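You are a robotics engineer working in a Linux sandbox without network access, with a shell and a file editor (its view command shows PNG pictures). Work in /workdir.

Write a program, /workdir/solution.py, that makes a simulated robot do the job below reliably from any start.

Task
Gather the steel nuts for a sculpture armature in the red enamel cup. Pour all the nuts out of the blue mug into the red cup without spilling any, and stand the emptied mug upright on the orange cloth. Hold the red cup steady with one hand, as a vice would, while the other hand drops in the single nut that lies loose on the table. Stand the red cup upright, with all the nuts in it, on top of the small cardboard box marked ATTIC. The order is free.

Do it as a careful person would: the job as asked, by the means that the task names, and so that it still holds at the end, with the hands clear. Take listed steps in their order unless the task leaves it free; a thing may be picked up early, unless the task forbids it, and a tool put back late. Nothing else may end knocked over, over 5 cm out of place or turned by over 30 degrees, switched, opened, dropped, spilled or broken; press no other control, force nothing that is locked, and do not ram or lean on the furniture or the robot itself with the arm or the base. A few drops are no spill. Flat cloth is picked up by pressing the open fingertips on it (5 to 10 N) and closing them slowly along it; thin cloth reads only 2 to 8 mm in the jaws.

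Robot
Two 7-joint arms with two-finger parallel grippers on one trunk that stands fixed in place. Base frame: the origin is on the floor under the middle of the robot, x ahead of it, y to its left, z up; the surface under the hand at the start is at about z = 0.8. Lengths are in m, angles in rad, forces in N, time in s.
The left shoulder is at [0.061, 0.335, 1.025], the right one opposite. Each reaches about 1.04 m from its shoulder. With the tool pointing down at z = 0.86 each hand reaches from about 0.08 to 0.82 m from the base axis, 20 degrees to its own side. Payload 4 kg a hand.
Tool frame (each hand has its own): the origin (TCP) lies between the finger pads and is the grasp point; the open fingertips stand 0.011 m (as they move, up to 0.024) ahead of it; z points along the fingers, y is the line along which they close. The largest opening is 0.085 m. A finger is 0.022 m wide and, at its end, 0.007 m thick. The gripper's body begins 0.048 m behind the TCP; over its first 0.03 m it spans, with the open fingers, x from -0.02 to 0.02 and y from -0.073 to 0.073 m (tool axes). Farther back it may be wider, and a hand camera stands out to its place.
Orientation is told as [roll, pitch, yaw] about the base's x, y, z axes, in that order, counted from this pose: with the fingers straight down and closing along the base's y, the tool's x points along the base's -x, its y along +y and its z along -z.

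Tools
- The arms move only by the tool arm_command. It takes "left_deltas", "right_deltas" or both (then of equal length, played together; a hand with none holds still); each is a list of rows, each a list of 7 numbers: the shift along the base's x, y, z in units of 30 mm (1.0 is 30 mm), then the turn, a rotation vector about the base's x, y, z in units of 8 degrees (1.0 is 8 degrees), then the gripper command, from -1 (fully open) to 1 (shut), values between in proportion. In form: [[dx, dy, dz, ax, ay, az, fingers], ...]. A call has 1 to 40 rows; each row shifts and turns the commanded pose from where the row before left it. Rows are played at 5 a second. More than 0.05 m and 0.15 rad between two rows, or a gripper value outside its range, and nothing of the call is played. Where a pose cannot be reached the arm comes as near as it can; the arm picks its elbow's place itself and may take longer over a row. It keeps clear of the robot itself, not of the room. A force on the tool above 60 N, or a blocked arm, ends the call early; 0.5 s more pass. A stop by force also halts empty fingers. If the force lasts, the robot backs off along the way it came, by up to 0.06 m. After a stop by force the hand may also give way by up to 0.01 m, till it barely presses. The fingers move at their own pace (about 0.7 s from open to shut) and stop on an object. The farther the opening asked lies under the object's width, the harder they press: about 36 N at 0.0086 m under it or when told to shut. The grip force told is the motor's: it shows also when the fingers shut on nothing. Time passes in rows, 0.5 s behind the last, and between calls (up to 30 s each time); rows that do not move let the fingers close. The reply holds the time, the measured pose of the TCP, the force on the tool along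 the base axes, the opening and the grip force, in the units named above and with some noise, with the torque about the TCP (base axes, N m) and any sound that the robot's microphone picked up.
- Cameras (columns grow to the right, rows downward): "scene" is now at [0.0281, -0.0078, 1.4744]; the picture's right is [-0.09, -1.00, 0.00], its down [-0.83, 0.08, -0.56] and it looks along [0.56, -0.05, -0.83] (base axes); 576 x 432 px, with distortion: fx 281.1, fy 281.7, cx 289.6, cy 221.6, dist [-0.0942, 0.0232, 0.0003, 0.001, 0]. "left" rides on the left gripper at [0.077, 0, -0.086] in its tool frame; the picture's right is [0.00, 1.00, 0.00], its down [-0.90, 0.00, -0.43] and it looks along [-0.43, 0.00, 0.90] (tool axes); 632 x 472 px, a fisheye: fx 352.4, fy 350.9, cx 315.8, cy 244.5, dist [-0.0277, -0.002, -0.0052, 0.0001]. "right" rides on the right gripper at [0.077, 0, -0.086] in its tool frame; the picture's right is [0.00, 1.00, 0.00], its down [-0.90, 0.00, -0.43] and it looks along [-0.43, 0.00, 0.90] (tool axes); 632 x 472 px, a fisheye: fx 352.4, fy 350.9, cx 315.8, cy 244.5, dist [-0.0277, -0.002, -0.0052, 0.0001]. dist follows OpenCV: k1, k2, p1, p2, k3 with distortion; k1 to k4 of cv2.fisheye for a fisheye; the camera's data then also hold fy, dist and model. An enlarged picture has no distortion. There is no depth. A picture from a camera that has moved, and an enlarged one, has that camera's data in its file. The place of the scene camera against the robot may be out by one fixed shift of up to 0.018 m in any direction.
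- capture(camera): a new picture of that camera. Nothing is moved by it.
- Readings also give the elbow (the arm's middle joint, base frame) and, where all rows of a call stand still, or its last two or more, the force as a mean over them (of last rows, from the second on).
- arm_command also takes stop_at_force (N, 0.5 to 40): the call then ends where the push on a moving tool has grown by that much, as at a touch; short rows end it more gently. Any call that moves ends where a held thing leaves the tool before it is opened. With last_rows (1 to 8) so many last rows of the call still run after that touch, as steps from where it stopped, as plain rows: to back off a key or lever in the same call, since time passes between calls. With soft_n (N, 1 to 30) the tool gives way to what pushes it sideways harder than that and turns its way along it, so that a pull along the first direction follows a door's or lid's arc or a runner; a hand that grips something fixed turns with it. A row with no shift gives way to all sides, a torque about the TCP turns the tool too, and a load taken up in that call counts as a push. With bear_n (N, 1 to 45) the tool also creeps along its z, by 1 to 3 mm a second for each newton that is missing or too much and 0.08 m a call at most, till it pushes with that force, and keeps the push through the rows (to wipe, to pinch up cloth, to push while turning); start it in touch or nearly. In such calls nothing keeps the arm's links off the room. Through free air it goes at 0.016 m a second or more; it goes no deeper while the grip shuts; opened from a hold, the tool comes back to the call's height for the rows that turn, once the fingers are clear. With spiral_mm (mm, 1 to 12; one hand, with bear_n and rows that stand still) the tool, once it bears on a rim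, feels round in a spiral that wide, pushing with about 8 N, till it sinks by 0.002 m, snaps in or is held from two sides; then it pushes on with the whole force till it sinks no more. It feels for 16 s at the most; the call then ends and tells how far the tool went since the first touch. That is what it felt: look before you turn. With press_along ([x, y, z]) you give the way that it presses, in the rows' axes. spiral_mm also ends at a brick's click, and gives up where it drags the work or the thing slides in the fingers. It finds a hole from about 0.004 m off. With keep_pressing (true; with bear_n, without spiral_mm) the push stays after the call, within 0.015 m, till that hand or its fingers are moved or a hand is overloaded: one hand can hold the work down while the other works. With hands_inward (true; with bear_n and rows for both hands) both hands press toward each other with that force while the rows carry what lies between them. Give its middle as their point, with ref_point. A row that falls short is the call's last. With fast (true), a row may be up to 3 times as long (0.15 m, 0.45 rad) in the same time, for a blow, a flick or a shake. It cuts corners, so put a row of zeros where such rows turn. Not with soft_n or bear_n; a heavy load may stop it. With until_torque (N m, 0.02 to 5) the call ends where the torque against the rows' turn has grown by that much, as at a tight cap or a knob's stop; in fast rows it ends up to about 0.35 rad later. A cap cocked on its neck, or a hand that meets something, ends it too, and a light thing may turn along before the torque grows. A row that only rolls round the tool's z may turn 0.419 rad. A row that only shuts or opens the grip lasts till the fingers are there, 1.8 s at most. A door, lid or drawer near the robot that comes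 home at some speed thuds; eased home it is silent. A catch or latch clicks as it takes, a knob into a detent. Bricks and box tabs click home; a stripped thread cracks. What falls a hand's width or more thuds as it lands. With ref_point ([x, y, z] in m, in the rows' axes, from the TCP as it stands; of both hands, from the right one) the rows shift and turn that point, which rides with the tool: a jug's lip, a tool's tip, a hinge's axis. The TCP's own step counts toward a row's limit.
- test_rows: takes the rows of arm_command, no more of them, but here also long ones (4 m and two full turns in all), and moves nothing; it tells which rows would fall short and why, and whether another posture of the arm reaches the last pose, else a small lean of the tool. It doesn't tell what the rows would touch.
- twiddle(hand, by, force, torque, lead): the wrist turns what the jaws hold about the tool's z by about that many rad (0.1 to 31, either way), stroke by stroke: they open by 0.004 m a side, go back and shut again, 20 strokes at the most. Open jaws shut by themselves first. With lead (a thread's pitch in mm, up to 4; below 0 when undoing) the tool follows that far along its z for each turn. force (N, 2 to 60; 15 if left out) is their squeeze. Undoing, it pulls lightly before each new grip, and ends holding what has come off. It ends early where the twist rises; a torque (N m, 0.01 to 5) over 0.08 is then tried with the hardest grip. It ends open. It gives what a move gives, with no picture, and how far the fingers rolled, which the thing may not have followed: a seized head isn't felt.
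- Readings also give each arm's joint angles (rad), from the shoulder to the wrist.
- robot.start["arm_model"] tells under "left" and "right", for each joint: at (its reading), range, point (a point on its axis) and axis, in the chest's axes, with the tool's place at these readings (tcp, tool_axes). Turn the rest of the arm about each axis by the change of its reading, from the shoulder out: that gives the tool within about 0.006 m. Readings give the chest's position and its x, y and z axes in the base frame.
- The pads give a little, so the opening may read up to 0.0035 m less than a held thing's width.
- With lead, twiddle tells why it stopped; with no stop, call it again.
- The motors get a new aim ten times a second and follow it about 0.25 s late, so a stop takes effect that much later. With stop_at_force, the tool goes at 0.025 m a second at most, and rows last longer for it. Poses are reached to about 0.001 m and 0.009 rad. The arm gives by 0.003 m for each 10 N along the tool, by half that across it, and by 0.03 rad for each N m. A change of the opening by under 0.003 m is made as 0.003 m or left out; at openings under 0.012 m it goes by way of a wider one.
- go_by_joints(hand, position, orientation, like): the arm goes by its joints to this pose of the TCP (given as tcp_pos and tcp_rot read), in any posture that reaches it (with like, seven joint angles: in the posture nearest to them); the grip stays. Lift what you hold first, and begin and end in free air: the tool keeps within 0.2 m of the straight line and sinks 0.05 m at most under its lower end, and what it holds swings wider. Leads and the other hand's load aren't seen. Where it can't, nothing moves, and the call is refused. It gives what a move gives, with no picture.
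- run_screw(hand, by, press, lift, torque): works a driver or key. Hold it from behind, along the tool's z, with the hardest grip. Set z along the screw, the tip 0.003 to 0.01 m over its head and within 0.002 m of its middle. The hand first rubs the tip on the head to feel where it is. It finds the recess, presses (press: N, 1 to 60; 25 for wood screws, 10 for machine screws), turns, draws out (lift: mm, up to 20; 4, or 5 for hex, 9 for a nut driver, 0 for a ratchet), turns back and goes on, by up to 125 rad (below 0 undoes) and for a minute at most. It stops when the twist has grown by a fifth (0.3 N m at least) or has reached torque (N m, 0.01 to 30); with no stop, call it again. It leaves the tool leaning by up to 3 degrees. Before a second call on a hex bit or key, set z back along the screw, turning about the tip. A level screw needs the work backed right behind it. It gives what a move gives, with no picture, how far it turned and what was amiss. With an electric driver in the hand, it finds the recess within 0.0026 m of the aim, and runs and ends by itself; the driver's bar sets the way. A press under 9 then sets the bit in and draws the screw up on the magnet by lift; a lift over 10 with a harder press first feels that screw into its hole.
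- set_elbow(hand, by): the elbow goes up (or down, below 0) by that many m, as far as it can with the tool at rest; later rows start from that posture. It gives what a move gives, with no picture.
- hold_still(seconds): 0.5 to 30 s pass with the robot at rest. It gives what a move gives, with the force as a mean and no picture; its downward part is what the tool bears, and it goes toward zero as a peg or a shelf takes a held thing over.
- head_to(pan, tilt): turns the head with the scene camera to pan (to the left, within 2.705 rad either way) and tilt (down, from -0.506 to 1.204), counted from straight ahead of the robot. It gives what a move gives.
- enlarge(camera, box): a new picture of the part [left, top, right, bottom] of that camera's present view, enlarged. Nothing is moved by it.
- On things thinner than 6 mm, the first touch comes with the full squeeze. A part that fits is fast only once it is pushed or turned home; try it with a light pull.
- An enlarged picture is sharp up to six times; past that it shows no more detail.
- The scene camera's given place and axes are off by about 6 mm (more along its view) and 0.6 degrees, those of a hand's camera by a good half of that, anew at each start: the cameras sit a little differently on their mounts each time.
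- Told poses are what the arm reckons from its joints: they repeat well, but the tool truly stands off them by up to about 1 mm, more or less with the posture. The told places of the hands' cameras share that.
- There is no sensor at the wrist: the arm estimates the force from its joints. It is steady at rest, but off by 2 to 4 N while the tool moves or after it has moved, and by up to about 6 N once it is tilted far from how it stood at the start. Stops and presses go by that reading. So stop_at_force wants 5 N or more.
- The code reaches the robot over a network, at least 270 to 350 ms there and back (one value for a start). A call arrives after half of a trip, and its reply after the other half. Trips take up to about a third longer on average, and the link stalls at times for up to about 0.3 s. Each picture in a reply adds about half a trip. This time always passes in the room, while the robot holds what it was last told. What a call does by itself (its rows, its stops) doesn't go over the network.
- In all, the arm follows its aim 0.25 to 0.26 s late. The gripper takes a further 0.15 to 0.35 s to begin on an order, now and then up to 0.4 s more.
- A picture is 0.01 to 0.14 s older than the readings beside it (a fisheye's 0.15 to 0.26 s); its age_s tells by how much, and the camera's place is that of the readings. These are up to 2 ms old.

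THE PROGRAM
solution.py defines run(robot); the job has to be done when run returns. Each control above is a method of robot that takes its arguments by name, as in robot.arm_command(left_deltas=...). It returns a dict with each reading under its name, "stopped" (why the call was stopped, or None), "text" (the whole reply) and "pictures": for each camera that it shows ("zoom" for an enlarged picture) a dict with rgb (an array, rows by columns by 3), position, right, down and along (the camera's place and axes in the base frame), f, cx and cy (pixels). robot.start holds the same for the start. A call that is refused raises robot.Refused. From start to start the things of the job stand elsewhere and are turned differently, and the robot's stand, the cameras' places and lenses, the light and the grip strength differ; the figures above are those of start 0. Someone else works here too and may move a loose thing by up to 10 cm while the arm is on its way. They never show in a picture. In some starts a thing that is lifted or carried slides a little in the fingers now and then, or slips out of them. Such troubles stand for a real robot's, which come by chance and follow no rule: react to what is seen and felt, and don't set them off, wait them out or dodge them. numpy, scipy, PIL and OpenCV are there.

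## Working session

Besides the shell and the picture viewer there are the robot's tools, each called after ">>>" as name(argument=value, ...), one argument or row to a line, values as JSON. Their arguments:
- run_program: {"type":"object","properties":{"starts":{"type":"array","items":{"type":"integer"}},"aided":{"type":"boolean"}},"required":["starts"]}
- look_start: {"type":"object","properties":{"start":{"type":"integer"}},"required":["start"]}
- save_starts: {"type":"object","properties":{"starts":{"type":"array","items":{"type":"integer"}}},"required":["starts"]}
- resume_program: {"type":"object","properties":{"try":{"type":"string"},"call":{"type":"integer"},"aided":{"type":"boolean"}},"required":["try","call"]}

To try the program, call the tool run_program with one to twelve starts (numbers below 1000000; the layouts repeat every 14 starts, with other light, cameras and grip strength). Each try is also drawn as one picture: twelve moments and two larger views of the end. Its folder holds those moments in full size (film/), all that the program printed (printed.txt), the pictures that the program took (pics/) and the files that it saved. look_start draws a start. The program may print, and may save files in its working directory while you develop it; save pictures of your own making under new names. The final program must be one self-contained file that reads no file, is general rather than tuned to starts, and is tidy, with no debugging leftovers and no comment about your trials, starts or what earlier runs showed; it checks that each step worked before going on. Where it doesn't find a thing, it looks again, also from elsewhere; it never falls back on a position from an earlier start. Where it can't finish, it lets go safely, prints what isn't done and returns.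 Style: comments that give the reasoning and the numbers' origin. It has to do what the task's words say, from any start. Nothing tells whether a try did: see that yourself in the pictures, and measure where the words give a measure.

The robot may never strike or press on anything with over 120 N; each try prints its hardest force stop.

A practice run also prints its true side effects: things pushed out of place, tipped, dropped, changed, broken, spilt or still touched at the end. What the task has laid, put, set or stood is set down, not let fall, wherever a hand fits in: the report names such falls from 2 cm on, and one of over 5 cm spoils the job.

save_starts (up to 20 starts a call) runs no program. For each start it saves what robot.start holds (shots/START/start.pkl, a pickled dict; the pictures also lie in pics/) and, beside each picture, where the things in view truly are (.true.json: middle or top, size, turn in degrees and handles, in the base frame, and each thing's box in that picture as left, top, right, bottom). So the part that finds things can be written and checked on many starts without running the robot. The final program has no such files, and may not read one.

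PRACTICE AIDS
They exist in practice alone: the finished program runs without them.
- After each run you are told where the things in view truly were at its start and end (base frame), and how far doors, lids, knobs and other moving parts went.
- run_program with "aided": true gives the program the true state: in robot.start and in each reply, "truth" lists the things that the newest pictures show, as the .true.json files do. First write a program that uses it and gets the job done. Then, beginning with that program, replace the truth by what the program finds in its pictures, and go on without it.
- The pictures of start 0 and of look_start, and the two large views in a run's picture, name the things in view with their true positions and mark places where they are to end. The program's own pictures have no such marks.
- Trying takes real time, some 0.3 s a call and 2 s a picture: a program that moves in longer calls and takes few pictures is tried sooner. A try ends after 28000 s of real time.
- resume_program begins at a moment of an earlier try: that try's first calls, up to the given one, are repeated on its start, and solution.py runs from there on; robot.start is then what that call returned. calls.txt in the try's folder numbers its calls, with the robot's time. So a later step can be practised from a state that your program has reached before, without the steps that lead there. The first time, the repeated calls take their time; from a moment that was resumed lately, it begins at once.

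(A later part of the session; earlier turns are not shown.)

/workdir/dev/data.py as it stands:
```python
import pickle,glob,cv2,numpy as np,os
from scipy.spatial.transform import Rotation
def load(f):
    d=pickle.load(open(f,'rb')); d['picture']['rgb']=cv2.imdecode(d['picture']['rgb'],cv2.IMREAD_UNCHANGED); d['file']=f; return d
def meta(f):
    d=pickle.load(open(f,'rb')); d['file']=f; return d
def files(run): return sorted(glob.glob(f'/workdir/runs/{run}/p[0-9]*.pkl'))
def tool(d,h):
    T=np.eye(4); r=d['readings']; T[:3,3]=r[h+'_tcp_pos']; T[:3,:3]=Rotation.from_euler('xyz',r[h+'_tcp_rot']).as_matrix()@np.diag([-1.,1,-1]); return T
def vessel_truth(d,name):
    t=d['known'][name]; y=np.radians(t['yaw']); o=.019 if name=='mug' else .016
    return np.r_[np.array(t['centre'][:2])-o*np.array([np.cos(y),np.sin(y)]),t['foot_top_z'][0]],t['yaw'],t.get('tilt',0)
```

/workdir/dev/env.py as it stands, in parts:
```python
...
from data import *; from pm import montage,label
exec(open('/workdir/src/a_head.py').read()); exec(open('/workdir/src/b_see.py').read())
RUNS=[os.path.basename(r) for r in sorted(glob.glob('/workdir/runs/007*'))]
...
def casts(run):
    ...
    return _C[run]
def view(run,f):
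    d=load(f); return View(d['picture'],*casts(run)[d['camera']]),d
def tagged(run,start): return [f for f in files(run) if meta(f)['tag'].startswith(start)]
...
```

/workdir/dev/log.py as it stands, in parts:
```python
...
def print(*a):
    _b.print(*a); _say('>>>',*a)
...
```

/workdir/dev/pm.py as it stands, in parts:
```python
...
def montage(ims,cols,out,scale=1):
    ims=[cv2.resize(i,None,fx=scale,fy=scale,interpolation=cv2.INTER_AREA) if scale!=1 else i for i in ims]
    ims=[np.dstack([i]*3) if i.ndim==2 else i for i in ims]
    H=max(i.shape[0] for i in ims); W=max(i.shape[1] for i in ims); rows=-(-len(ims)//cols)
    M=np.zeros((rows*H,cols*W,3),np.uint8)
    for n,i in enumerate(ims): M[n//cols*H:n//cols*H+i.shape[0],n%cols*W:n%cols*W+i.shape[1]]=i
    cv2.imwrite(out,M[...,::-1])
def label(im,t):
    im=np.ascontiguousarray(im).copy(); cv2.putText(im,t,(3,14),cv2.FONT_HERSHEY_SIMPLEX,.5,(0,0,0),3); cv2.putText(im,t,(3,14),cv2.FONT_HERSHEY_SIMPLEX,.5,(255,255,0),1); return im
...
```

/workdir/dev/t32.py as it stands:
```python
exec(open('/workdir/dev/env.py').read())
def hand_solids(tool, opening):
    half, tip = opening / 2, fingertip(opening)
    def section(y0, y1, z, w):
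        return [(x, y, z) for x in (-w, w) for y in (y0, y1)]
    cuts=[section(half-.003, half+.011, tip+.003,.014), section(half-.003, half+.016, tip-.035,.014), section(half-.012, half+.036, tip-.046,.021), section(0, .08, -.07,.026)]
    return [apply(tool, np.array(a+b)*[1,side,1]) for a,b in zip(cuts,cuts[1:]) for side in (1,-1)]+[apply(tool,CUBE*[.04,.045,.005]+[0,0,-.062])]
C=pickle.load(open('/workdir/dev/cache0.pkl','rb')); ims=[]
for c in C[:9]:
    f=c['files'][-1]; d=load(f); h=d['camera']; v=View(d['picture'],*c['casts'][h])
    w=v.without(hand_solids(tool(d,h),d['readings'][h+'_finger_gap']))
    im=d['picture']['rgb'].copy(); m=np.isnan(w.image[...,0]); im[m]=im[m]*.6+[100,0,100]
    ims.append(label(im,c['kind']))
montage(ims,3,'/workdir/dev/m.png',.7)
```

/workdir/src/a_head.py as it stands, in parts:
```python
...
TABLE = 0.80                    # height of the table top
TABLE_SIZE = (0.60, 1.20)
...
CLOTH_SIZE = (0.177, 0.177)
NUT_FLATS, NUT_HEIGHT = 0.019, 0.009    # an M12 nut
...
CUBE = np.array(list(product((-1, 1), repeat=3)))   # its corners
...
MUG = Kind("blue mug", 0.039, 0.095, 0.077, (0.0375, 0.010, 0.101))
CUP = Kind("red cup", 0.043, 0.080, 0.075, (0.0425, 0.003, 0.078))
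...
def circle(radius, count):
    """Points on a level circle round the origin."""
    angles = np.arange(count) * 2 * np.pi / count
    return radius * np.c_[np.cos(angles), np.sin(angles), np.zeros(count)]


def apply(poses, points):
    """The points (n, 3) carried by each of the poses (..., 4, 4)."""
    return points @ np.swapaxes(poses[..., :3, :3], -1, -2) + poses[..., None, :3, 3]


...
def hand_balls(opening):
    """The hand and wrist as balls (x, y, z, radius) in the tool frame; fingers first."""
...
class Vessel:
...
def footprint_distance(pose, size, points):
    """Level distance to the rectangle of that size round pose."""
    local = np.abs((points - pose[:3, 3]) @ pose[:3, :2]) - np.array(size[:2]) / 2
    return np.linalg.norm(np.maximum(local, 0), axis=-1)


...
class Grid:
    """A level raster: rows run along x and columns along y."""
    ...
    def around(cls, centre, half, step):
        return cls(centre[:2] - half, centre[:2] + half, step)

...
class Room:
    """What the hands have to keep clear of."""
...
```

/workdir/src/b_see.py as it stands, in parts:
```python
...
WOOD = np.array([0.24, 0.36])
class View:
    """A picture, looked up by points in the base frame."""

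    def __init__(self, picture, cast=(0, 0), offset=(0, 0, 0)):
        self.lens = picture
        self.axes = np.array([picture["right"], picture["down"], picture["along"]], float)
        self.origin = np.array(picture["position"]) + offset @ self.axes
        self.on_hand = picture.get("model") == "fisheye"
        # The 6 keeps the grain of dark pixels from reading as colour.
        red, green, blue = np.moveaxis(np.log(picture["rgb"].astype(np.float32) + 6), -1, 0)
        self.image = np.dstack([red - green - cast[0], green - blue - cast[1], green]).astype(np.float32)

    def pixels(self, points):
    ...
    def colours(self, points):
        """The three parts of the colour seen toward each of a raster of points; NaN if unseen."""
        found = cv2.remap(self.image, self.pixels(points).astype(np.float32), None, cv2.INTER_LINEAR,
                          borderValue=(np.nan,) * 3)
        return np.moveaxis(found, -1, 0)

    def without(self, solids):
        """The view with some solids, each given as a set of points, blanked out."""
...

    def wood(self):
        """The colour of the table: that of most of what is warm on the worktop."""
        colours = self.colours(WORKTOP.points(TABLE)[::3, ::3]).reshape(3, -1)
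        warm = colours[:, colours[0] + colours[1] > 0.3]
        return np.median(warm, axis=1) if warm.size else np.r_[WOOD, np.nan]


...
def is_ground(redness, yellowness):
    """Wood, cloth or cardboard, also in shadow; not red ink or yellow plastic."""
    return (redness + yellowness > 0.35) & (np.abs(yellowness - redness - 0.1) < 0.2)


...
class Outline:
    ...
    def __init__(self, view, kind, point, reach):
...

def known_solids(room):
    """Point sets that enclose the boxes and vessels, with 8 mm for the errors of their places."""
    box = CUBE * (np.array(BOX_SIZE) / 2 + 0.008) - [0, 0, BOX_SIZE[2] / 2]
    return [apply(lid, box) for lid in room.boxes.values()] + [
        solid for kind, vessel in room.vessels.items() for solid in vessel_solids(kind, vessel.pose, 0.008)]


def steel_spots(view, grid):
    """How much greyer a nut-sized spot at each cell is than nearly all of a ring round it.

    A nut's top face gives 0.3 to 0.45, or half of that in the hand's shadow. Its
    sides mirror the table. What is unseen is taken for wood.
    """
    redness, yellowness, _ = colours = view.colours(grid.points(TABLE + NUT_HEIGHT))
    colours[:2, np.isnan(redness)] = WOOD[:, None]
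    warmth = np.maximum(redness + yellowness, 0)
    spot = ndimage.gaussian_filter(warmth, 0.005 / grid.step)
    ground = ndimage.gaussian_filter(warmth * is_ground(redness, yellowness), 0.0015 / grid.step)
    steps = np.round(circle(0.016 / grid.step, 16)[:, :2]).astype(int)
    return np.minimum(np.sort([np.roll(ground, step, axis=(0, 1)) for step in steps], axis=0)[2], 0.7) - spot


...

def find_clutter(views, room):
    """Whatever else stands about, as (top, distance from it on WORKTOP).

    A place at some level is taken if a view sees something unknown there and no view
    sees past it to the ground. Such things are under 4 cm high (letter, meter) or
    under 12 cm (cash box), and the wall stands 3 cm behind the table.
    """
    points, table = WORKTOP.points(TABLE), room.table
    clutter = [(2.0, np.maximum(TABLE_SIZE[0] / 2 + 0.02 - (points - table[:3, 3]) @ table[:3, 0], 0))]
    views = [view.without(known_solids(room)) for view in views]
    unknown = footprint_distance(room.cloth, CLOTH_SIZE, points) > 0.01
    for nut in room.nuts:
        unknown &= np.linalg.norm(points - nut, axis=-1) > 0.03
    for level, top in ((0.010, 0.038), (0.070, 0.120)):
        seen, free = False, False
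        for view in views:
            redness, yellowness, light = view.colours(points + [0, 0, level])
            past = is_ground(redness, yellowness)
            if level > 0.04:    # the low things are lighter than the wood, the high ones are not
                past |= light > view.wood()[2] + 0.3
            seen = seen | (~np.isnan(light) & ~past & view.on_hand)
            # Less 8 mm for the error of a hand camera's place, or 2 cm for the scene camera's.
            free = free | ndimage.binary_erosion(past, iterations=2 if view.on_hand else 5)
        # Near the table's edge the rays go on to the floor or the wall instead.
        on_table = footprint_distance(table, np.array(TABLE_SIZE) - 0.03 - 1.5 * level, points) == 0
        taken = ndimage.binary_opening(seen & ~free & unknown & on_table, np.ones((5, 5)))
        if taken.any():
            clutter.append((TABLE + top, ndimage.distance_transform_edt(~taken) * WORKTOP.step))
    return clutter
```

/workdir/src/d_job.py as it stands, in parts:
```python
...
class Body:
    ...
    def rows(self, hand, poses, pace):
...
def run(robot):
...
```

View /workdir/dev/m.png

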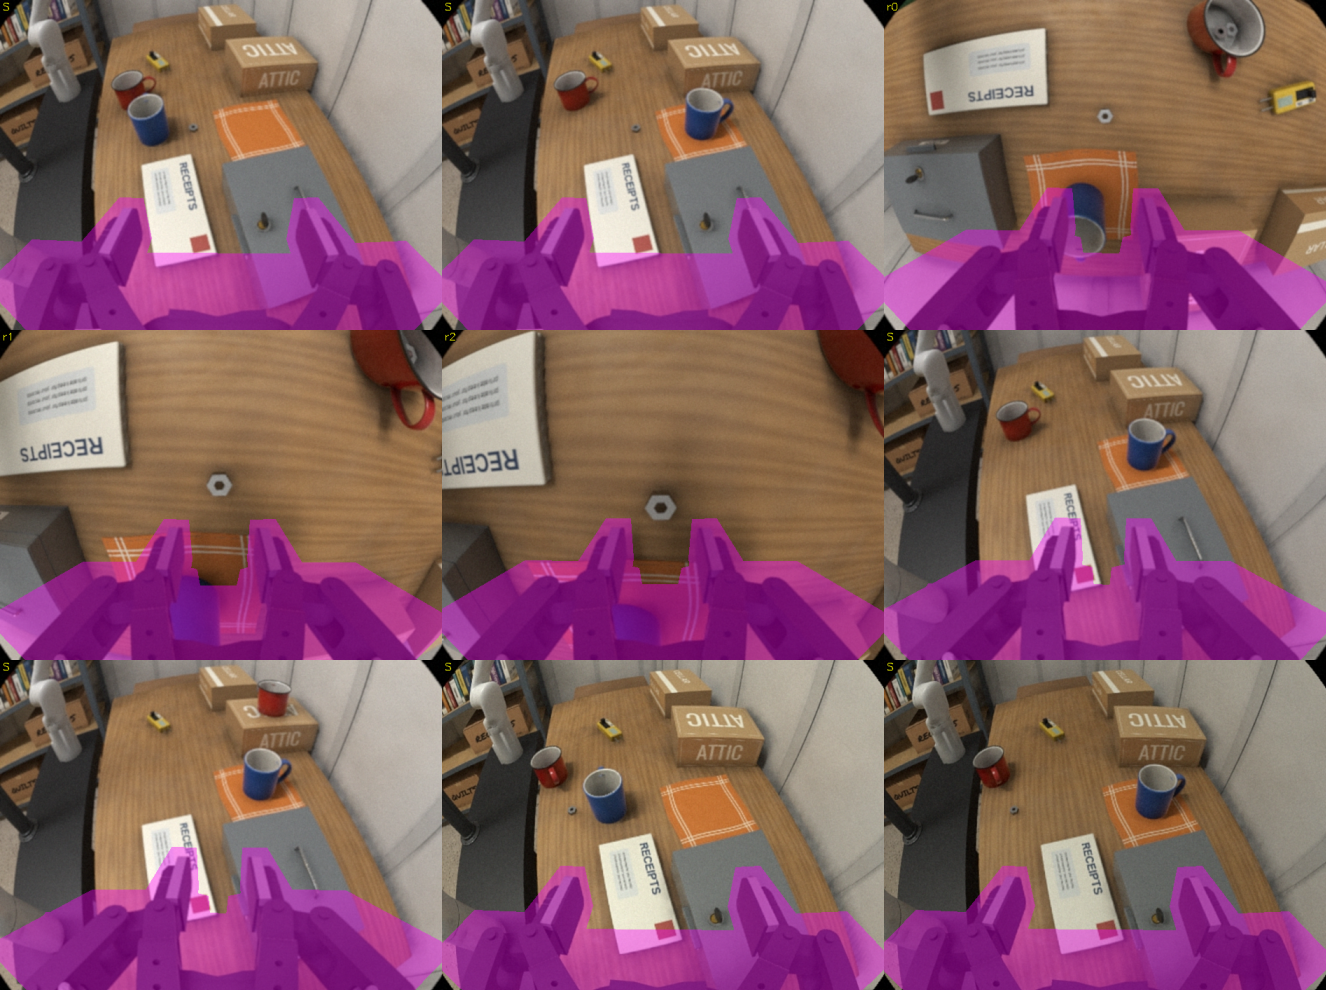

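```bash
cd /workdir && export OMP_NUM_THREADS=1 && python3 - <<'EOF'
s=open('src/b_see.py').read()
a=s.index('def steel_spots'); b=s.index('def find_clutter')
s=s[:a]+'''def steel_spots(view, solids, grid):
    """How much greyer a nut-sized spot at each cell is than nearly all of a ring round it.

    A nut's top face gives 0.3 to 0.45, or half of that in the hand's shadow; its sides
    mirror the table. What the solids hide is taken for wood, unless the picture is
    black there: then the camera's own fingers are in front of them.
    """
    points = grid.points(TABLE + NUT_HEIGHT)
    redness, yellowness, light = colours = np.nan_to_num(view.colours(points))
    black = light + np.maximum(np.maximum(redness, -yellowness), 0) < np.log(50)
    colours[:2, np.isnan(view.without(solids).colours(points)[2]) & ~black] = WOOD[:, None]
    warmth = np.maximum(redness + yellowness, 0)
    spot = ndimage.gaussian_filter(warmth, 0.005 / grid.step)
    ground = ndimage.gaussian_filter(warmth * is_ground(redness, yellowness), 0.0015 / grid.step)
    steps = np.round(circle(0.016 / grid.step, 16)[:, :2]).astype(int)
    return np.minimum(np.sort([np.roll(ground, step, axis=(0, 1)) for step in steps], axis=0)[2], 0.7) - spot


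def find_nuts(views, room, grid):
    """The places on the grid where a hand's camera shows a loose nut, the clearest first."""
    points, solids = grid.points(TABLE), known_solids(room)
    scores = np.max([steel_spots(view, solids, grid) for view in views if view.on_hand], axis=0)
    # Where the cloth's stripes cross, they give up to 0.2.
    scores -= 0.1 * (footprint_distance(room.cloth, CLOTH_SIZE, points) < 0.01)
    scores[footprint_distance(room.table, np.array(TABLE_SIZE) - 0.03, points) > 0] = 0
    nuts = []
    while scores.max() > 0.15:
        distances = np.linalg.norm(points - points[np.unravel_index(scores.argmax(), grid.shape)], axis=-1)
        nuts.append((points[(distances < 0.012) & (scores > 0.6 * scores.max())].mean(axis=0), scores.max()))
        scores[distances < 0.025] = 0
    return nuts


'''+s[b:]
open('src/b_see.py','w').write(s)
EOF
cat > dev/t33.py <<'EOF'
exec(open('/workdir/dev/env.py').read())
G=Grid((0.10, -0.76), (1.10, 0.76), 0.002); ims=[]; rows={}
for c in pickle.load(open(f'/workdir/dev/cache{sys.argv[1]}.pkl','rb')):
    room=Room(c['table'],c['cloth'],{k:Vessel(k,*c['vessels'][k.name]) for k in (MUG,CUP)},c['boxes']); N=c['nuts']; run=c['run']
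    V=[View(d['picture'],*c['casts'][d['camera']]) for d in map(load,c['files'])]
    g=G if c['kind']=='S' else Grid.around(N[0],.05,.001)
    found=find_nuts(V,room,g); s=c['kind']
    if N and not any(np.linalg.norm(p[:2]-N[0][:2])<.015 for p,q in found): s+=' MISS'; found.append((N[0],-1))
    for p,q in found:
        e=np.linalg.norm(p[:2]-N[0][:2]) if N else 1
        s+=f' {q:.2f}/{e*1000:.0f}' if e<.015 else f' F{q:.2f}'
        if (e>=.015) or q<.2 and e<.015:
            for v in V[-2:]: ims.append(label(cv2.remap(v.lens['rgb'],v.pixels(Grid.around(p,.05,.001).points(.809)).astype(np.float32),None,cv2.INTER_LINEAR),f'{run[9:]} {"F" if e>.015 else ""}{q:.2f}'))
    rows.setdefault(run,[]).append(s)
for r,o in rows.items(): print(r[4:],'|'.join(o))
if ims: montage(ims[:120],12,f'/workdir/dev/m{sys.argv[1]}.png')
EOF
time (python3 dev/t33.py 0 > /tmp/o0 & python3 dev/t33.py 1 > /tmp/o1; wait) 2>&1 | tail -3; cat /tmp/o0 /tmp/o1
```

```text
start14 S 0.43/7 F0.31 F0.23 F0.23 F0.22 F0.17 F0.16 F0.15|S 0.42/7 F0.26 F0.26 F0.24 F0.23 F0.20|r0 0.42/4|r1 0.37/3 F0.24|r2 0.35/2|S F0.24 F0.24 F0.22 F0.22 F0.19 F0.17|S F0.22 F0.20
start16 S 0.42/8 F0.28 F0.26 F0.26 F0.23 F0.21 F0.20 F0.19 F0.16|S 0.42/9 F0.31 F0.26 F0.24 F0.21 F0.21 F0.19|r0 0.42/2|r1 0.38/1|r2 0.35/1 F0.32 F0.18|S F0.33 F0.29 F0.26 F0.19 F0.16 F0.15|S F0.32 F0.26 F0.25 F0.24 F0.17 F0.16
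start18 S 0.36/1 F0.27 F0.24 F0.20 F0.18 F0.17|S F0.39 0.36/1 F0.36 F0.34 F0.32 F0.27 F0.27 F0.25 F0.22 F0.20 F0.19 F0.18 F0.18 F0.17|r0 0.42/2|r1 0.35/2|r2 0.28/2 F0.26 F0.23|S F0.31 F0.29 F0.24 F0.24 F0.23 F0.22 F0.18 F0.17|S F0.30 F0.25 F0.25 F0.24 F0.23 F0.22 F0.22 F0.22 F0.17 F0.17 F0.16
start21 S F0.40 0.38/3 F0.33 F0.29 F0.19|S 0.42/4 F0.41 F0.36 F0.34 F0.22 F0.21 F0.19 F0.15|r0 0.39/3|r1 0.34/2 F0.31 F0.22|r2 0.31/1|S F0.30 F0.28 F0.20 F0.18|S F0.33 F0.32 F0.21 F0.17 F0.16
start24 S 0.41/1 F0.33 F0.27 F0.26 F0.25 F0.25 F0.21 F0.21 F0.15|S 0.41/1 F0.31 F0.31 F0.29 F0.27 F0.22 F0.20 F0.17|r0 0.42/3|r1 0.35/2|r2 0.29/1 F0.24 F0.22|S F0.36 F0.28 F0.27 F0.27 F0.24 F0.24 F0.23 F0.17 F0.17 F0.15|S F0.36 F0.28 F0.27 F0.27 F0.23 F0.22 F0.17 F0.17 F0.16 F0.16
start26 S 0.43/3 F0.21 F0.20 F0.16|S 0.45/2 F0.31 F0.24 F0.23 F0.22 F0.20 F0.16|r0 0.38/3|r1 0.36/2|r2 0.35/1 F0.23 F0.20|S F0.30 F0.30 F0.29 F0.25 F0.19|S F0.34 F0.27
start1 S 0.44/1 F0.37 F0.34 F0.19 F0.15|S 0.46/1 F0.36 F0.29 F0.24 F0.21 F0.19 F0.17|r0 0.43/4|r1 0.37/2|r2 0.32/1 F0.28 F0.16|S F0.27 F0.24 F0.19|S F0.26 F0.21 F0.20 F0.19 F0.18 F0.16|S F0.27 F0.24 F0.20 F0.18 F0.16 F0.16
start3 S F0.40 0.39/0|S 0.42/1 F0.28 F0.27|r0 0.38/4|r1 0.38/2|r2 0.36/2|S F0.25 F0.21|S F0.20 F0.17 F0.16
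start11 S 0.43/0 F0.30 F0.23 F0.20|S 0.43/1 F0.29 F0.27 F0.24 F0.21 F0.21 F0.21 F0.20 F0.16|r0 0.45/3|r1 0.36/3 F0.26 F0.17|r2 0.35/2|S F0.26 F0.25 F0.24 F0.19 F0.17|S F0.26 F0.25 F0.23 F0.20 F0.19 F0.18 F0.15
start13 S F0.32 F0.31 F0.28 F0.26 F0.22 0.22/3 F0.16|S F0.34 F0.31 F0.26 F0.26 0.25/3 F0.23 F0.22 F0.22 F0.20 F0.18|r0 0.44/1|r1 0.36/1|r2 0.29/0 F0.23 F0.17|S F0.30 F0.28 F0.27 F0.23 F0.23 F0.19|S F0.29 F0.27 F0.24 F0.22 F0.20 F0.19
start5 S 0.41/2 F0.23 F0.20 F0.16|S 0.42/2 F0.34 F0.23 F0.20 F0.18 F0.17|S 0.41/2 F0.23 F0.22 F0.21 F0.17 F0.16 F0.15 F0.15|r0 0.42/1|r1 0.41/1|r2 0.37/1 F0.24 F0.15|S F0.26 F0.20 F0.19|S F0.22 F0.19 F0.16 F0.16 F0.15
start7 S 0.42/1 F0.34 F0.21|S 0.42/1 F0.22 F0.22 F0.22 F0.18|r0 0.40/4|r1 0.38/3|r2 F0.36 0.35/3 F0.34|S F0.22 F0.22 F0.22 F0.19|S F0.20 F0.20 F0.20 F0.16
start9 S 0.45/1 F0.38 F0.19 F0.15|S 0.46/1 F0.32 F0.24 F0.22 F0.17|r0 0.39/1|r1 0.36/1|r2 F0.28 0.27/1 F0.18|S F0.32 F0.22 F0.20 F0.17|S F0.36 F0.28 F0.22 F0.16
start15 S 0.44/5 F0.43 F0.37 F0.33 F0.32 F0.29 F0.24 F0.24 F0.21 F0.18 F0.16 F0.16|S 0.44/4 F0.32 F0.32 F0.32 F0.25 F0.22 F0.22 F0.21 F0.20 F0.19 F0.17|r0 0.45/1|r1 0.40/0|r2 0.33/0 F0.27 F0.22|S 0.39/7 F0.29 F0.27 F0.25 F0.25 F0.24 F0.24 F0.21 F0.20 F0.18|r0 0.34/0|r1 0.25/1|r2 0.22/1|S F0.30 F0.30 F0.23 F0.21 F0.16|S F0.30 F0.19 F0.15 F0.15
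start17 S F0.41 0.41/6 F0.15|S 0.41/6 F0.33 F0.25 F0.25 F0.23 F0.20 F0.18 F0.15 F0.15|r0 0.39/5|r1 0.39/4|r2 0.39/3|S F0.28 F0.26 F0.24 F0.16|S F0.27 F0.24 F0.23 F0.20 F0.19
start19 S 0.43/2 F0.35 F0.33 F0.23 F0.20|S 0.44/3 F0.29 F0.25 F0.24 F0.24 F0.22 F0.19 F0.17|r0 0.39/1|r1 0.39/0|r2 0.34/0 F0.26 F0.16|S F0.29 F0.28 F0.23 F0.23 F0.22 F0.21|S F0.34 F0.31 F0.25 F0.21 F0.17
start22 S 0.43/2 F0.43 F0.37 F0.30 F0.24 F0.22 F0.18 F0.15|S 0.41/3 F0.35 F0.29 F0.29 F0.27 F0.22 F0.21 F0.21 F0.18 F0.17 F0.16|r0 0.35/3|r1 0.21/3|r2 0.19/3|S F0.31 F0.27 F0.26 F0.24 F0.19 F0.15|S F0.31 F0.28 F0.27 F0.22 F0.19 F0.19
start25 S 0.43/2 F0.34 F0.33 F0.27 F0.25 F0.23 F0.20 F0.16|S 0.44/2 F0.28 F0.25 F0.23 F0.21 F0.21 F0.17 F0.15|r0 0.38/1|r1 0.35/0 F0.16|r2 0.28/1|S F0.27 F0.26 F0.25 F0.22 F0.21 F0.19|S F0.28 F0.24 F0.21 F0.19
start27 S F0.33 F0.31 0.23/2 F0.21|S F0.38 F0.31 0.26/3 F0.22 F0.20|r0 0.35/2|r1 0.27/2|r2 0.23/1 F0.19|S F0.27 F0.25 F0.22 F0.17|S F0.26
start2 S 0.42/1 F0.34 F0.31 F0.19|S 0.42/2 F0.30 F0.25 F0.18 F0.18|r0 0.38/2|r1 0.34/1|r2 F0.33 0.30/2 F0.23|S F0.30 F0.25 F0.19 F0.16|S F0.31 F0.27
start10 S 0.40/7 F0.34 F0.25 F0.24 F0.21 F0.17|S 0.40/7 F0.23 F0.23 F0.23 F0.21 F0.19|r0 0.37/3|r1 0.35/2|r2 0.33/2 F0.24|S F0.29 F0.27 F0.23 F0.23 F0.19 F0.16|S F0.31 F0.26 F0.25 F0.23 F0.22 F0.17
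start12 S 0.42/2 F0.30 F0.17 F0.17|S 0.43/3 F0.31 F0.25 F0.16|r0 0.41/3|r1 0.37/2|r2 0.35/1 F0.25 F0.23|S F0.21 F0.19 F0.19 F0.17|S F0.26 F0.20 F0.18 F0.17
start4 S F0.38 0.35/5 F0.22 F0.16|S 0.35/5 F0.20 F0.19 F0.18 F0.18 F0.17|r0 0.41/0|r1 0.39/0|r2 0.37/0 F0.26|S F0.26 F0.25 F0.23 F0.23 F0.21 F0.21 F0.20 F0.16 F0.16|S F0.41 F0.29 F0.20 F0.20 F0.20 F0.19 F0.16
start6 S 0.44/2 F0.31 F0.24 F0.23 F0.22|S 0.46/6 F0.27 F0.21 F0.19|r0 0.37/3|r1 0.34/3|r2 0.37/1 F0.23 F0.18|S F0.27 F0.24 F0.22 F0.21 F0.20 F0.18|S
start8 S 0.39/3 F0.25 F0.24 F0.18 F0.15|S 0.42/3 F0.25 F0.24 F0.21 F0.20|r0 0.33/2|r1 0.15/2|r2 0.32/1|S 0.44/3 F0.33 F0.30 F0.25 F0.24 F0.19 F0.17|r0 0.41/3|r1 0.33/2|r2 0.35/2 F0.26|S 0.42/2 F0.25 F0.25 F0.21 F0.19 F0.16 F0.15|r0 0.39/3|r1 0.32/2|r2 0.33/2 F0.27 F0.26|S F0.28 F0.25 F0.23 F0.17|S F0.25 F0.22 F0.18
real	0m41.559s
user	1m4.828s
sys	0m15.339s
```

```bash
cd /workdir && export OMP_NUM_THREADS=1 && python3 - <<'EOF'
s=open('src/b_see.py').read()
a=s.index('def steel_spots'); b=s.index('def find_nuts')
s=s[:a]+'''def steel_spots(view, solids, grid):
    """How much greyer a nut-sized spot at each cell is than nearly all of a ring round it.

    A nut's top face gives 0.3 to 0.45, or half of that in the hand's shadow; its sides
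    mirror the table. What the solids hide is taken for wood.
    """
    points = grid.points(TABLE + NUT_HEIGHT)
    redness, yellowness, light = colours = np.nan_to_num(view.colours(points))
    colours[:2, view.hidden(solids, points) & (light > 0)] = WOOD[:, None]
    warmth = np.maximum(redness + yellowness, 0)
    spot = ndimage.gaussian_filter(warmth, 0.005 / grid.step)
    ground = ndimage.gaussian_filter(warmth * is_ground(redness, yellowness), 0.0015 / grid.step)
    steps = np.round(circle(0.016 / grid.step, 16)[:, :2]).astype(int)
    ring = np.minimum(np.sort([np.roll(ground, step, axis=(0, 1)) for step in steps], axis=0)[2], 0.7)
    return np.where(view.hidden(view.fingers, points), 0, ring - spot)


'''+s[b:]
s=s.replace('''    def __init__(self, picture, cast=(0, 0), offset=(0, 0, 0)):
        self.lens = picture
''','''    def __init__(self, picture, cast=(0, 0), offset=(0, 0, 0), fingers=()):
        self.lens, self.fingers = picture, fingers
''')
s=s.replace('''    def wood(self):''','''    def hidden(self, solids, points):
        """Which of a raster of points are behind the solids, or out of the picture."""
        return np.isnan(self.without(solids).colours(points)[2])

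    def wood(self):''')
s=s.replace('''def known_solids(room):''','''def finger_solids(tool, opening):
    """Point sets that enclose the fingers, from one of their balls to the next, and the palm."""
    cubes = hand_balls(opening)[:8, None, :3] + 0.014 * CUBE
    parts = [np.r_[cubes[n], cubes[n + 2]] for n in range(6)] + [np.r_[cubes[6], cubes[7]] * [2, 1, 1]]
    return [apply(tool, part) for part in parts]


def known_solids(room):''')
open('src/b_see.py','w').write(s)
s=open('dev/t33.py').read()
s=s.replace("V=[View(d['picture'],*c['casts'][d['camera']]) for d in map(load,c['files'])]","V=[View(d['picture'],*c['casts'][d['camera']],fingers(d)) for d in map(load,c['files'])]")
open('dev/t33.py','w').write(s)
s=open('dev/env.py').read()
s=s.replace("def view(run,f):\n    d=load(f); return View(d['picture'],*casts(run)[d['camera']]),d","def fingers(d):\n    h=d['camera']; return () if h=='scene' else finger_solids(tool(d,h),d['readings'][h+'_finger_gap'])\ndef view(run,f):\n    d=load(f); return View(d['picture'],*casts(run)[d['camera']],fingers(d)),d")
open('dev/env.py','w').write(s)
s=open('dev/t32.py').read()
s=s.replace("w=v.without(hand_solids(","w=v.without(finger_solids(").replace("C[:9]","C[1:7]")
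open('dev/t32.py','w').write(s)
EOF
python3 dev/t32.py
time (python3 dev/t33.py 0 > /tmp/o0 & python3 dev/t33.py 1 > /tmp/o1; wait) 2>&1 | tail -3; cat /tmp/o0 /tmp/o1
```

```text
start14 S 0.43/7|S 0.42/7|r0 0.42/4|r1 0.37/3|r2 0.35/2|S|S
start16 S 0.42/8|S 0.42/9|r0 0.42/2|r1 0.38/1|r2 0.35/1|S|S
start18 S 0.36/1|S 0.36/1|r0 0.42/2|r1 0.35/2|r2 0.28/2|S|S
start21 S 0.38/3|S 0.42/4|r0 0.39/3|r1 0.34/2|r2 0.31/1|S|S
start24 S 0.41/1|S 0.41/1|r0 0.42/3|r1 0.35/2|r2 0.29/1|S|S
start26 S 0.43/3|S 0.45/2|r0 0.38/3|r1 0.36/2|r2 0.35/1|S|S
start1 S 0.44/1|S 0.46/1|r0 0.43/4|r1 0.37/2|r2 0.32/1|S|S|S
start3 S 0.39/0|S 0.42/1|r0 0.38/4|r1 0.38/2|r2 0.36/2|S|S
start11 S 0.43/0|S 0.43/1|r0 0.45/3|r1 0.36/3|r2 0.35/2|S|S
start13 S 0.22/3|S 0.25/3|r0 0.44/1|r1 0.36/1|r2 0.29/0|S|S
start5 S 0.41/2|S 0.42/2|S 0.41/2|r0 0.42/1|r1 0.41/1|r2 0.37/1|S|S
start7 S 0.42/1|S 0.42/1|r0 0.40/4|r1 0.38/3|r2 0.35/3|S|S
start9 S 0.45/1|S 0.46/1|r0 0.39/1|r1 0.36/1|r2 0.27/1|S|S
start15 S 0.44/5|S 0.44/4|r0 0.45/1|r1 0.40/0|r2 0.33/0|S 0.39/7|r0 0.34/0|r1 0.25/1|r2 0.22/1|S|S
start17 S 0.41/6|S 0.41/6|r0 0.39/5|r1 0.39/4|r2 0.39/3|S|S
start19 S 0.43/2|S 0.44/3|r0 0.39/1|r1 0.39/0|r2 0.34/0|S|S
start22 S 0.43/2|S 0.41/3|r0 0.35/3|r1 0.21/3|r2 0.19/3|S|S
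start25 S 0.43/2|S 0.44/2|r0 0.38/1|r1 0.35/0|r2 0.28/1|S|S
start27 S 0.23/2 F0.21|S 0.26/3|r0 0.35/2|r1 0.27/2|r2 0.23/1|S|S
start2 S 0.42/1|S 0.42/2|r0 0.38/2|r1 0.34/1|r2 0.30/2|S|S
start10 S 0.40/7 F0.17|S 0.40/7|r0 0.37/3|r1 0.35/2|r2 0.33/2|S|S
start12 S 0.42/2|S 0.43/3|r0 0.41/3|r1 0.37/2|r2 0.35/1|S|S
start4 S 0.35/5|S 0.35/5|r0 0.41/0|r1 0.39/0|r2 0.37/0|S|S
start6 S 0.44/2|S 0.46/6|r0 0.37/3|r1 0.34/3|r2 0.37/1|S|S
start8 S 0.39/3|S 0.42/3|r0 0.33/2|r1 0.15/2|r2 0.32/1|S 0.44/3|r0 0.41/3|r1 0.33/2|r2 0.35/2|S 0.42/2|r0 0.39/3|r1 0.32/2|r2 0.33/2|S|S
real	0m42.591s
user	1m6.401s
sys	0m15.401s
```

View /workdir/dev/m.png

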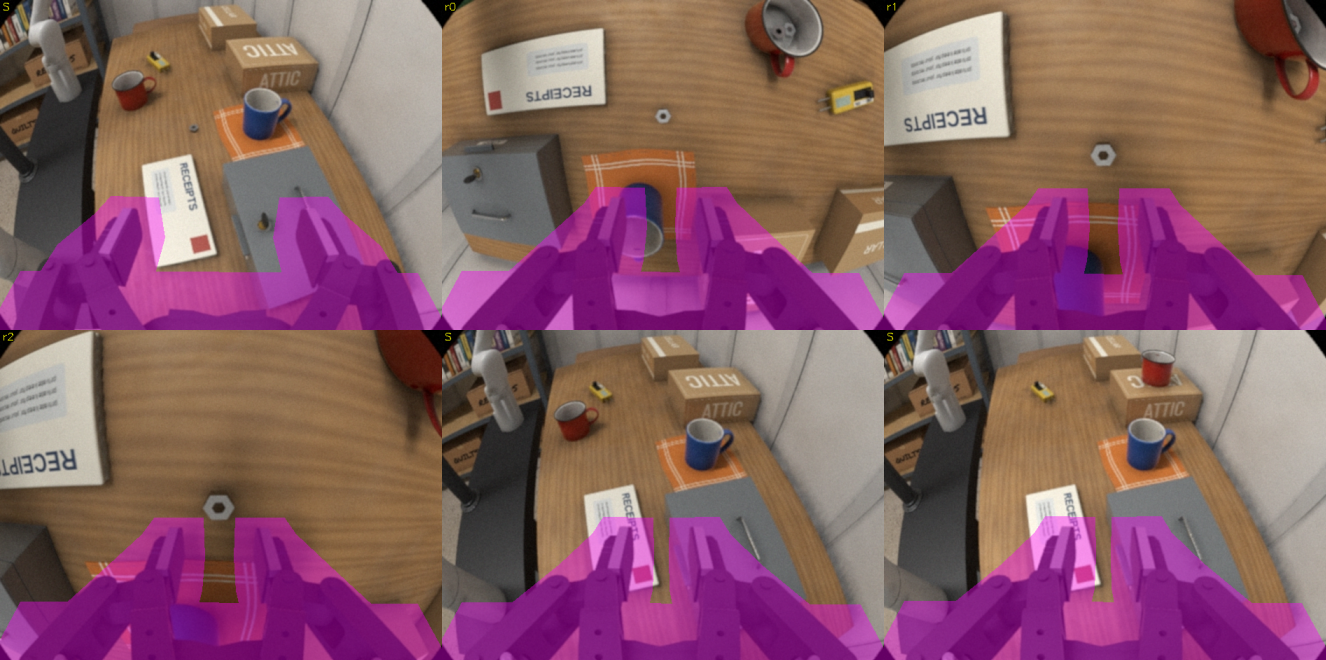

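```bash
cd /workdir && python3 -c "
import cv2; i=cv2.imread('dev/m1.png'); cv2.imwrite('dev/m.png',cv2.resize(i[:,:700],None,fx=2,fy=2))"
```

```text
(no output)
```

View /workdir/dev/m.png

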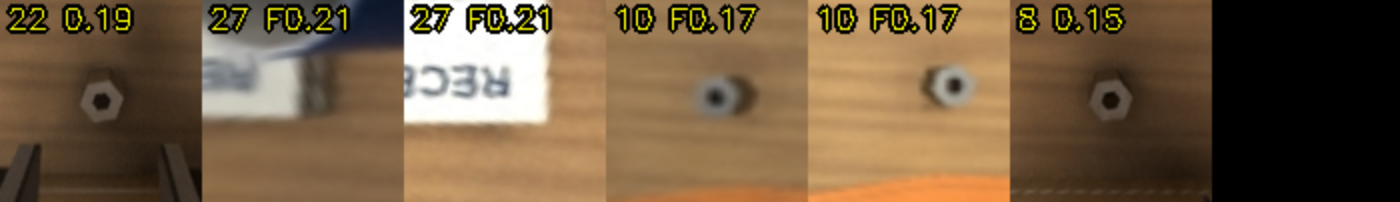

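```bash
cd /workdir && grep -h -B1 "set_down" runs/007*/log.txt | grep -v "^--" | grep -v "  p[0-9]" | grep -v "let_go" | sed -e 's/  */ /g' -e 's/ q \[[^]]*\]//' | cut -c1-230 | head -60; grep -h -i "left the\|slip\|leaves" runs/00[567]*/log.txt | cut -c1-330 | head
```

```text
 119.1 r set_down<stand<advance [0.6233, -0.0992, 0.8736] F [1.2, -2.5, -0.8] gap 0.0792 stopped in row 8 (right hand): the force on the tool changed by as much as was asked; the commanded pose now lies on the row's line, as far a
 259.8 l set_down<stand<advance [0.6981, 0.0859, 0.9796] F [2.6, -2.2, -0.8] gap 0.008 stopped in row 6 (left hand): the force on the tool changed by as much as was asked; the commanded pose now lies on the row's line, as far alon
 118.5 r set_down<stand<advance [0.7242, -0.1494, 0.8725] F [-0.9, 2.6, 0.5] gap 0.0792 stopped in row 8 (right hand): the force on the tool changed by as much as was asked; the commanded pose now lies on the row's line, as far al
 282.8 l set_down<stand<advance [0.8447, 0.0943, 0.9832] F [4.6, -2.5, 1.1] gap 0.0093 stopped in row 5 (left hand): the force on the tool changed by as much as was asked; the commanded pose now lies on the row's line, as far alon
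 284.3 l set_down<stand<advance [0.8446, 0.0932, 0.9823] F [4.7, -2.3, 1.3] gap 0.0093 stopped in row 3 (left hand): the force on the tool changed by as much as was asked; the commanded pose now lies on the row's line, as far alon
 111.7 r set_down<stand<advance [0.6263, -0.1492, 0.8755] F [-1.3, 0.5, 1.8] gap 0.0771 stopped in row 19 (right hand): the force on the tool changed by as much as was asked; the commanded pose now lies on the row's line, as far a
 253.8 l set_down<stand<advance [0.6847, 0.0463, 0.9837] F [-2.7, 1.6, 0.8] gap 0.0077 stopped in row 5 (left hand): the force on the tool changed by as much as was asked; the commanded pose now lies on the row's line, as far alon
 255.3 l set_down<stand<advance [0.6836, 0.0471, 0.9833] F [-2.6, 1.8, 2.1] gap 0.0077 stopped in row 3 (left hand): the force on the tool changed by as much as was asked; the commanded pose now lies on the row's line, as far alon
 114.8 r set_down<stand<advance [0.6754, -0.1491, 0.8732] F [1.6, -1.0, -3.5] gap 0.0772 stopped in row 19 (right hand): the force on the tool changed by as much as was asked; the commanded pose now lies on the row's line, as far 
 275.8 l set_down<stand<advance [0.6832, 0.0964, 0.9818] F [-0.4, 1.1, -1.1] gap 0.0092 stopped in row 6 (left hand): the force on the tool changed by as much as was asked; the commanded pose now lies on the row's line, as far alo
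 277.2 l set_down<stand<advance [0.6827, 0.0954, 0.9818] F [-0.8, 1.6, 0.4] gap 0.0092 stopped in row 2 (left hand): the force on the tool changed by as much as was asked; the commanded pose now lies on the row's line, as far alon
 118.5 r set_down<stand<advance [0.6743, -0.0494, 0.8758] F [-2.3, -0.8, -1.4] gap 0.0792 stopped in row 19 (right hand): the force on the tool changed by as much as was asked; the commanded pose now lies on the row's line, as far
 279.0 l set_down<stand<advance [0.5868, 0.1483, 0.9813] F [-0.7, -0.4, -0.2] gap 0.008 stopped in row 5 (left hand): the force on the tool changed by as much as was asked; the commanded pose now lies on the row's line, as far alo
 280.4 l set_down<stand<advance [0.587, 0.1477, 0.981] F [-1.0, -0.3, -0.7] gap 0.008 stopped in row 2 (left hand): the force on the tool changed by as much as was asked; the commanded pose now lies on the row's line, as far along
 116.7 r set_down<stand<advance [0.6752, -0.1494, 0.876] F [-5.3, -2.4, 0.9] gap 0.0776 stopped in row 8 (right hand): the force on the tool changed by as much as was asked; the commanded pose now lies on the row's line, as far al
 275.2 l set_down<stand<advance [0.824, 0.1442, 0.9828] F [-0.7, -0.2, 0.3] gap 0.0092 stopped in row 6 (left hand): the force on the tool changed by as much as was asked; the commanded pose now lies on the row's line, as far alon
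 276.7 l set_down<stand<advance [0.8242, 0.1443, 0.9823] F [-0.7, -0.2, 0.6] gap 0.0092 stopped in row 3 (left hand): the force on the tool changed by as much as was asked; the commanded pose now lies on the row's line, as far alo
 118.7 r set_down<stand<advance [0.675, -0.0998, 0.8733] F [0.0, -3.9, -0.4] gap 0.0791 stopped in row 19 (right hand): the force on the tool changed by as much as was asked; the commanded pose now lies on the row's line, as far a
 262.6 l set_down<stand<advance [0.7659, 0.1121, 0.9815] F [0.8, 1.6, -2.6] gap 0.0092 stopped in row 6 (left hand): the force on the tool changed by as much as was asked; the commanded pose now lies on the row's line, as far alon
 115.0 r set_down<stand<advance [0.6741, -0.0989, 0.8735] F [-0.1, 1.9, 0.2] gap 0.0792 stopped in row 8 (right hand): the force on the tool changed by as much as was asked; the commanded pose now lies on the row's line, as far al
 260.9 l set_down<stand<advance [0.7505, 0.1701, 0.9816] F [0.1, -2.0, -3.0] gap 0.0089 stopped in row 6 (left hand): the force on the tool changed by as much as was asked; the commanded pose now lies on the row's line, as far alo
 262.4 l set_down<stand<advance [0.7506, 0.1702, 0.9812] F [-0.8, -0.9, -2.2] gap 0.0089 stopped in row 3 (left hand): the force on the tool changed by as much as was asked; the commanded pose now lies on the row's line, as far al
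 114.7 r set_down<stand<advance [0.6742, -0.0994, 0.8732] F [1.3, -1.9, 0.0] gap 0.078 stopped in row 7 (right hand): the force on the tool changed by as much as was asked; the commanded pose now lies on the row's line, as far alo
 274.6 l set_down<stand<advance [0.7105, 0.1444, 0.9811] F [-0.8, -0.3, -1.1] gap 0.0088 stopped in row 6 (left hand): the force on the tool changed by as much as was asked; the commanded pose now lies on the row's line, as far al
 109.6 r set_down<stand<advance [0.7237, -0.0996, 0.8734] F [3.0, 0.4, 2.5] gap 0.0792 stopped in row 8 (right hand): the force on the tool changed by as much as was asked; the commanded pose now lies on the row's line, as far alo
 259.2 l set_down<stand<advance [0.7349, 0.1402, 0.9813] F [0.5, -0.6, 0.9] gap 0.008 stopped in row 6 (left hand): the force on the tool changed by as much as was asked; the commanded pose now lies on the row's line, as far along
 110.7 r set_down<stand<advance [0.6244, -0.1502, 0.8781] F [0.5, -1.1, -4.4] gap 0.078 stopped in row 7 (right hand): the force on the tool changed by as much as was asked; the commanded pose now lies on the row's line, as far al
 259.3 l set_down<stand<advance [0.7591, 0.1061, 0.9938] F [-1.6, -0.3, 0.8] gap 0.0076 stopped in row 4 (left hand): the force on the tool changed by as much as was asked; the commanded pose now lies on the row's line, as far alo
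 260.7 l set_down<stand<advance [0.7591, 0.1063, 0.9936] F [-2.5, 0.8, 0.2] gap 0.0076 stopped in row 2 (left hand): the force on the tool changed by as much as was asked; the commanded pose now lies on the row's line, as far alon
 122.8 r set_down<stand<advance [0.7264, -0.1005, 0.8738] F [-0.8, -0.3, -1.9] gap 0.0792 stopped in row 8 (right hand): the force on the tool changed by as much as was asked; the commanded pose now lies on the row's line, as far 
 277.1 l set_down<stand<advance [0.611, 0.2233, 0.9816] F [0.3, -0.3, -0.7] gap 0.0084 stopped in row 6 (left hand): the force on the tool changed by as much as was asked; the commanded pose now lies on the row's line, as far alon
 278.5 l set_down<stand<advance [0.6103, 0.223, 0.9816] F [0.5, 0.6, -0.6] gap 0.0084 stopped in row 3 (left hand): the force on the tool changed by as much as was asked; the commanded pose now lies on the row's line, as far along
    38.6 r move<pour<advance                            [0.4284, -0.091, 0.9179] F [-0.6, -1.1, 0.0] gap 0.0 q [-0.16, 0.7, -0.24, 1.82, 2.3, -1.15, -0.72] stopped in row 5 (right hand): the held thing left the tool; the commanded pose is now the measured one
>>> Setback: the right hand did not get there: stopped in row 5 (right hand): the held thing left the tool; the commanded pose is now the measured one
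   136.4 r move<drop_in<advance                         [0.4961, 0.0536, 0.9459] F [-0.9, 0.7, -0.1] gap 0.0 q [0.53, 0.67, -0.12, 1.26, -0.18, 1.14, -0.2] stopped in row 8 (right hand): the held thing left the tool; the commanded pose is now the measured one
>>> Setback: the right hand did not get there: stopped in row 8 (right hand): the held thing left the tool; the commanded pose is now the measured one
```

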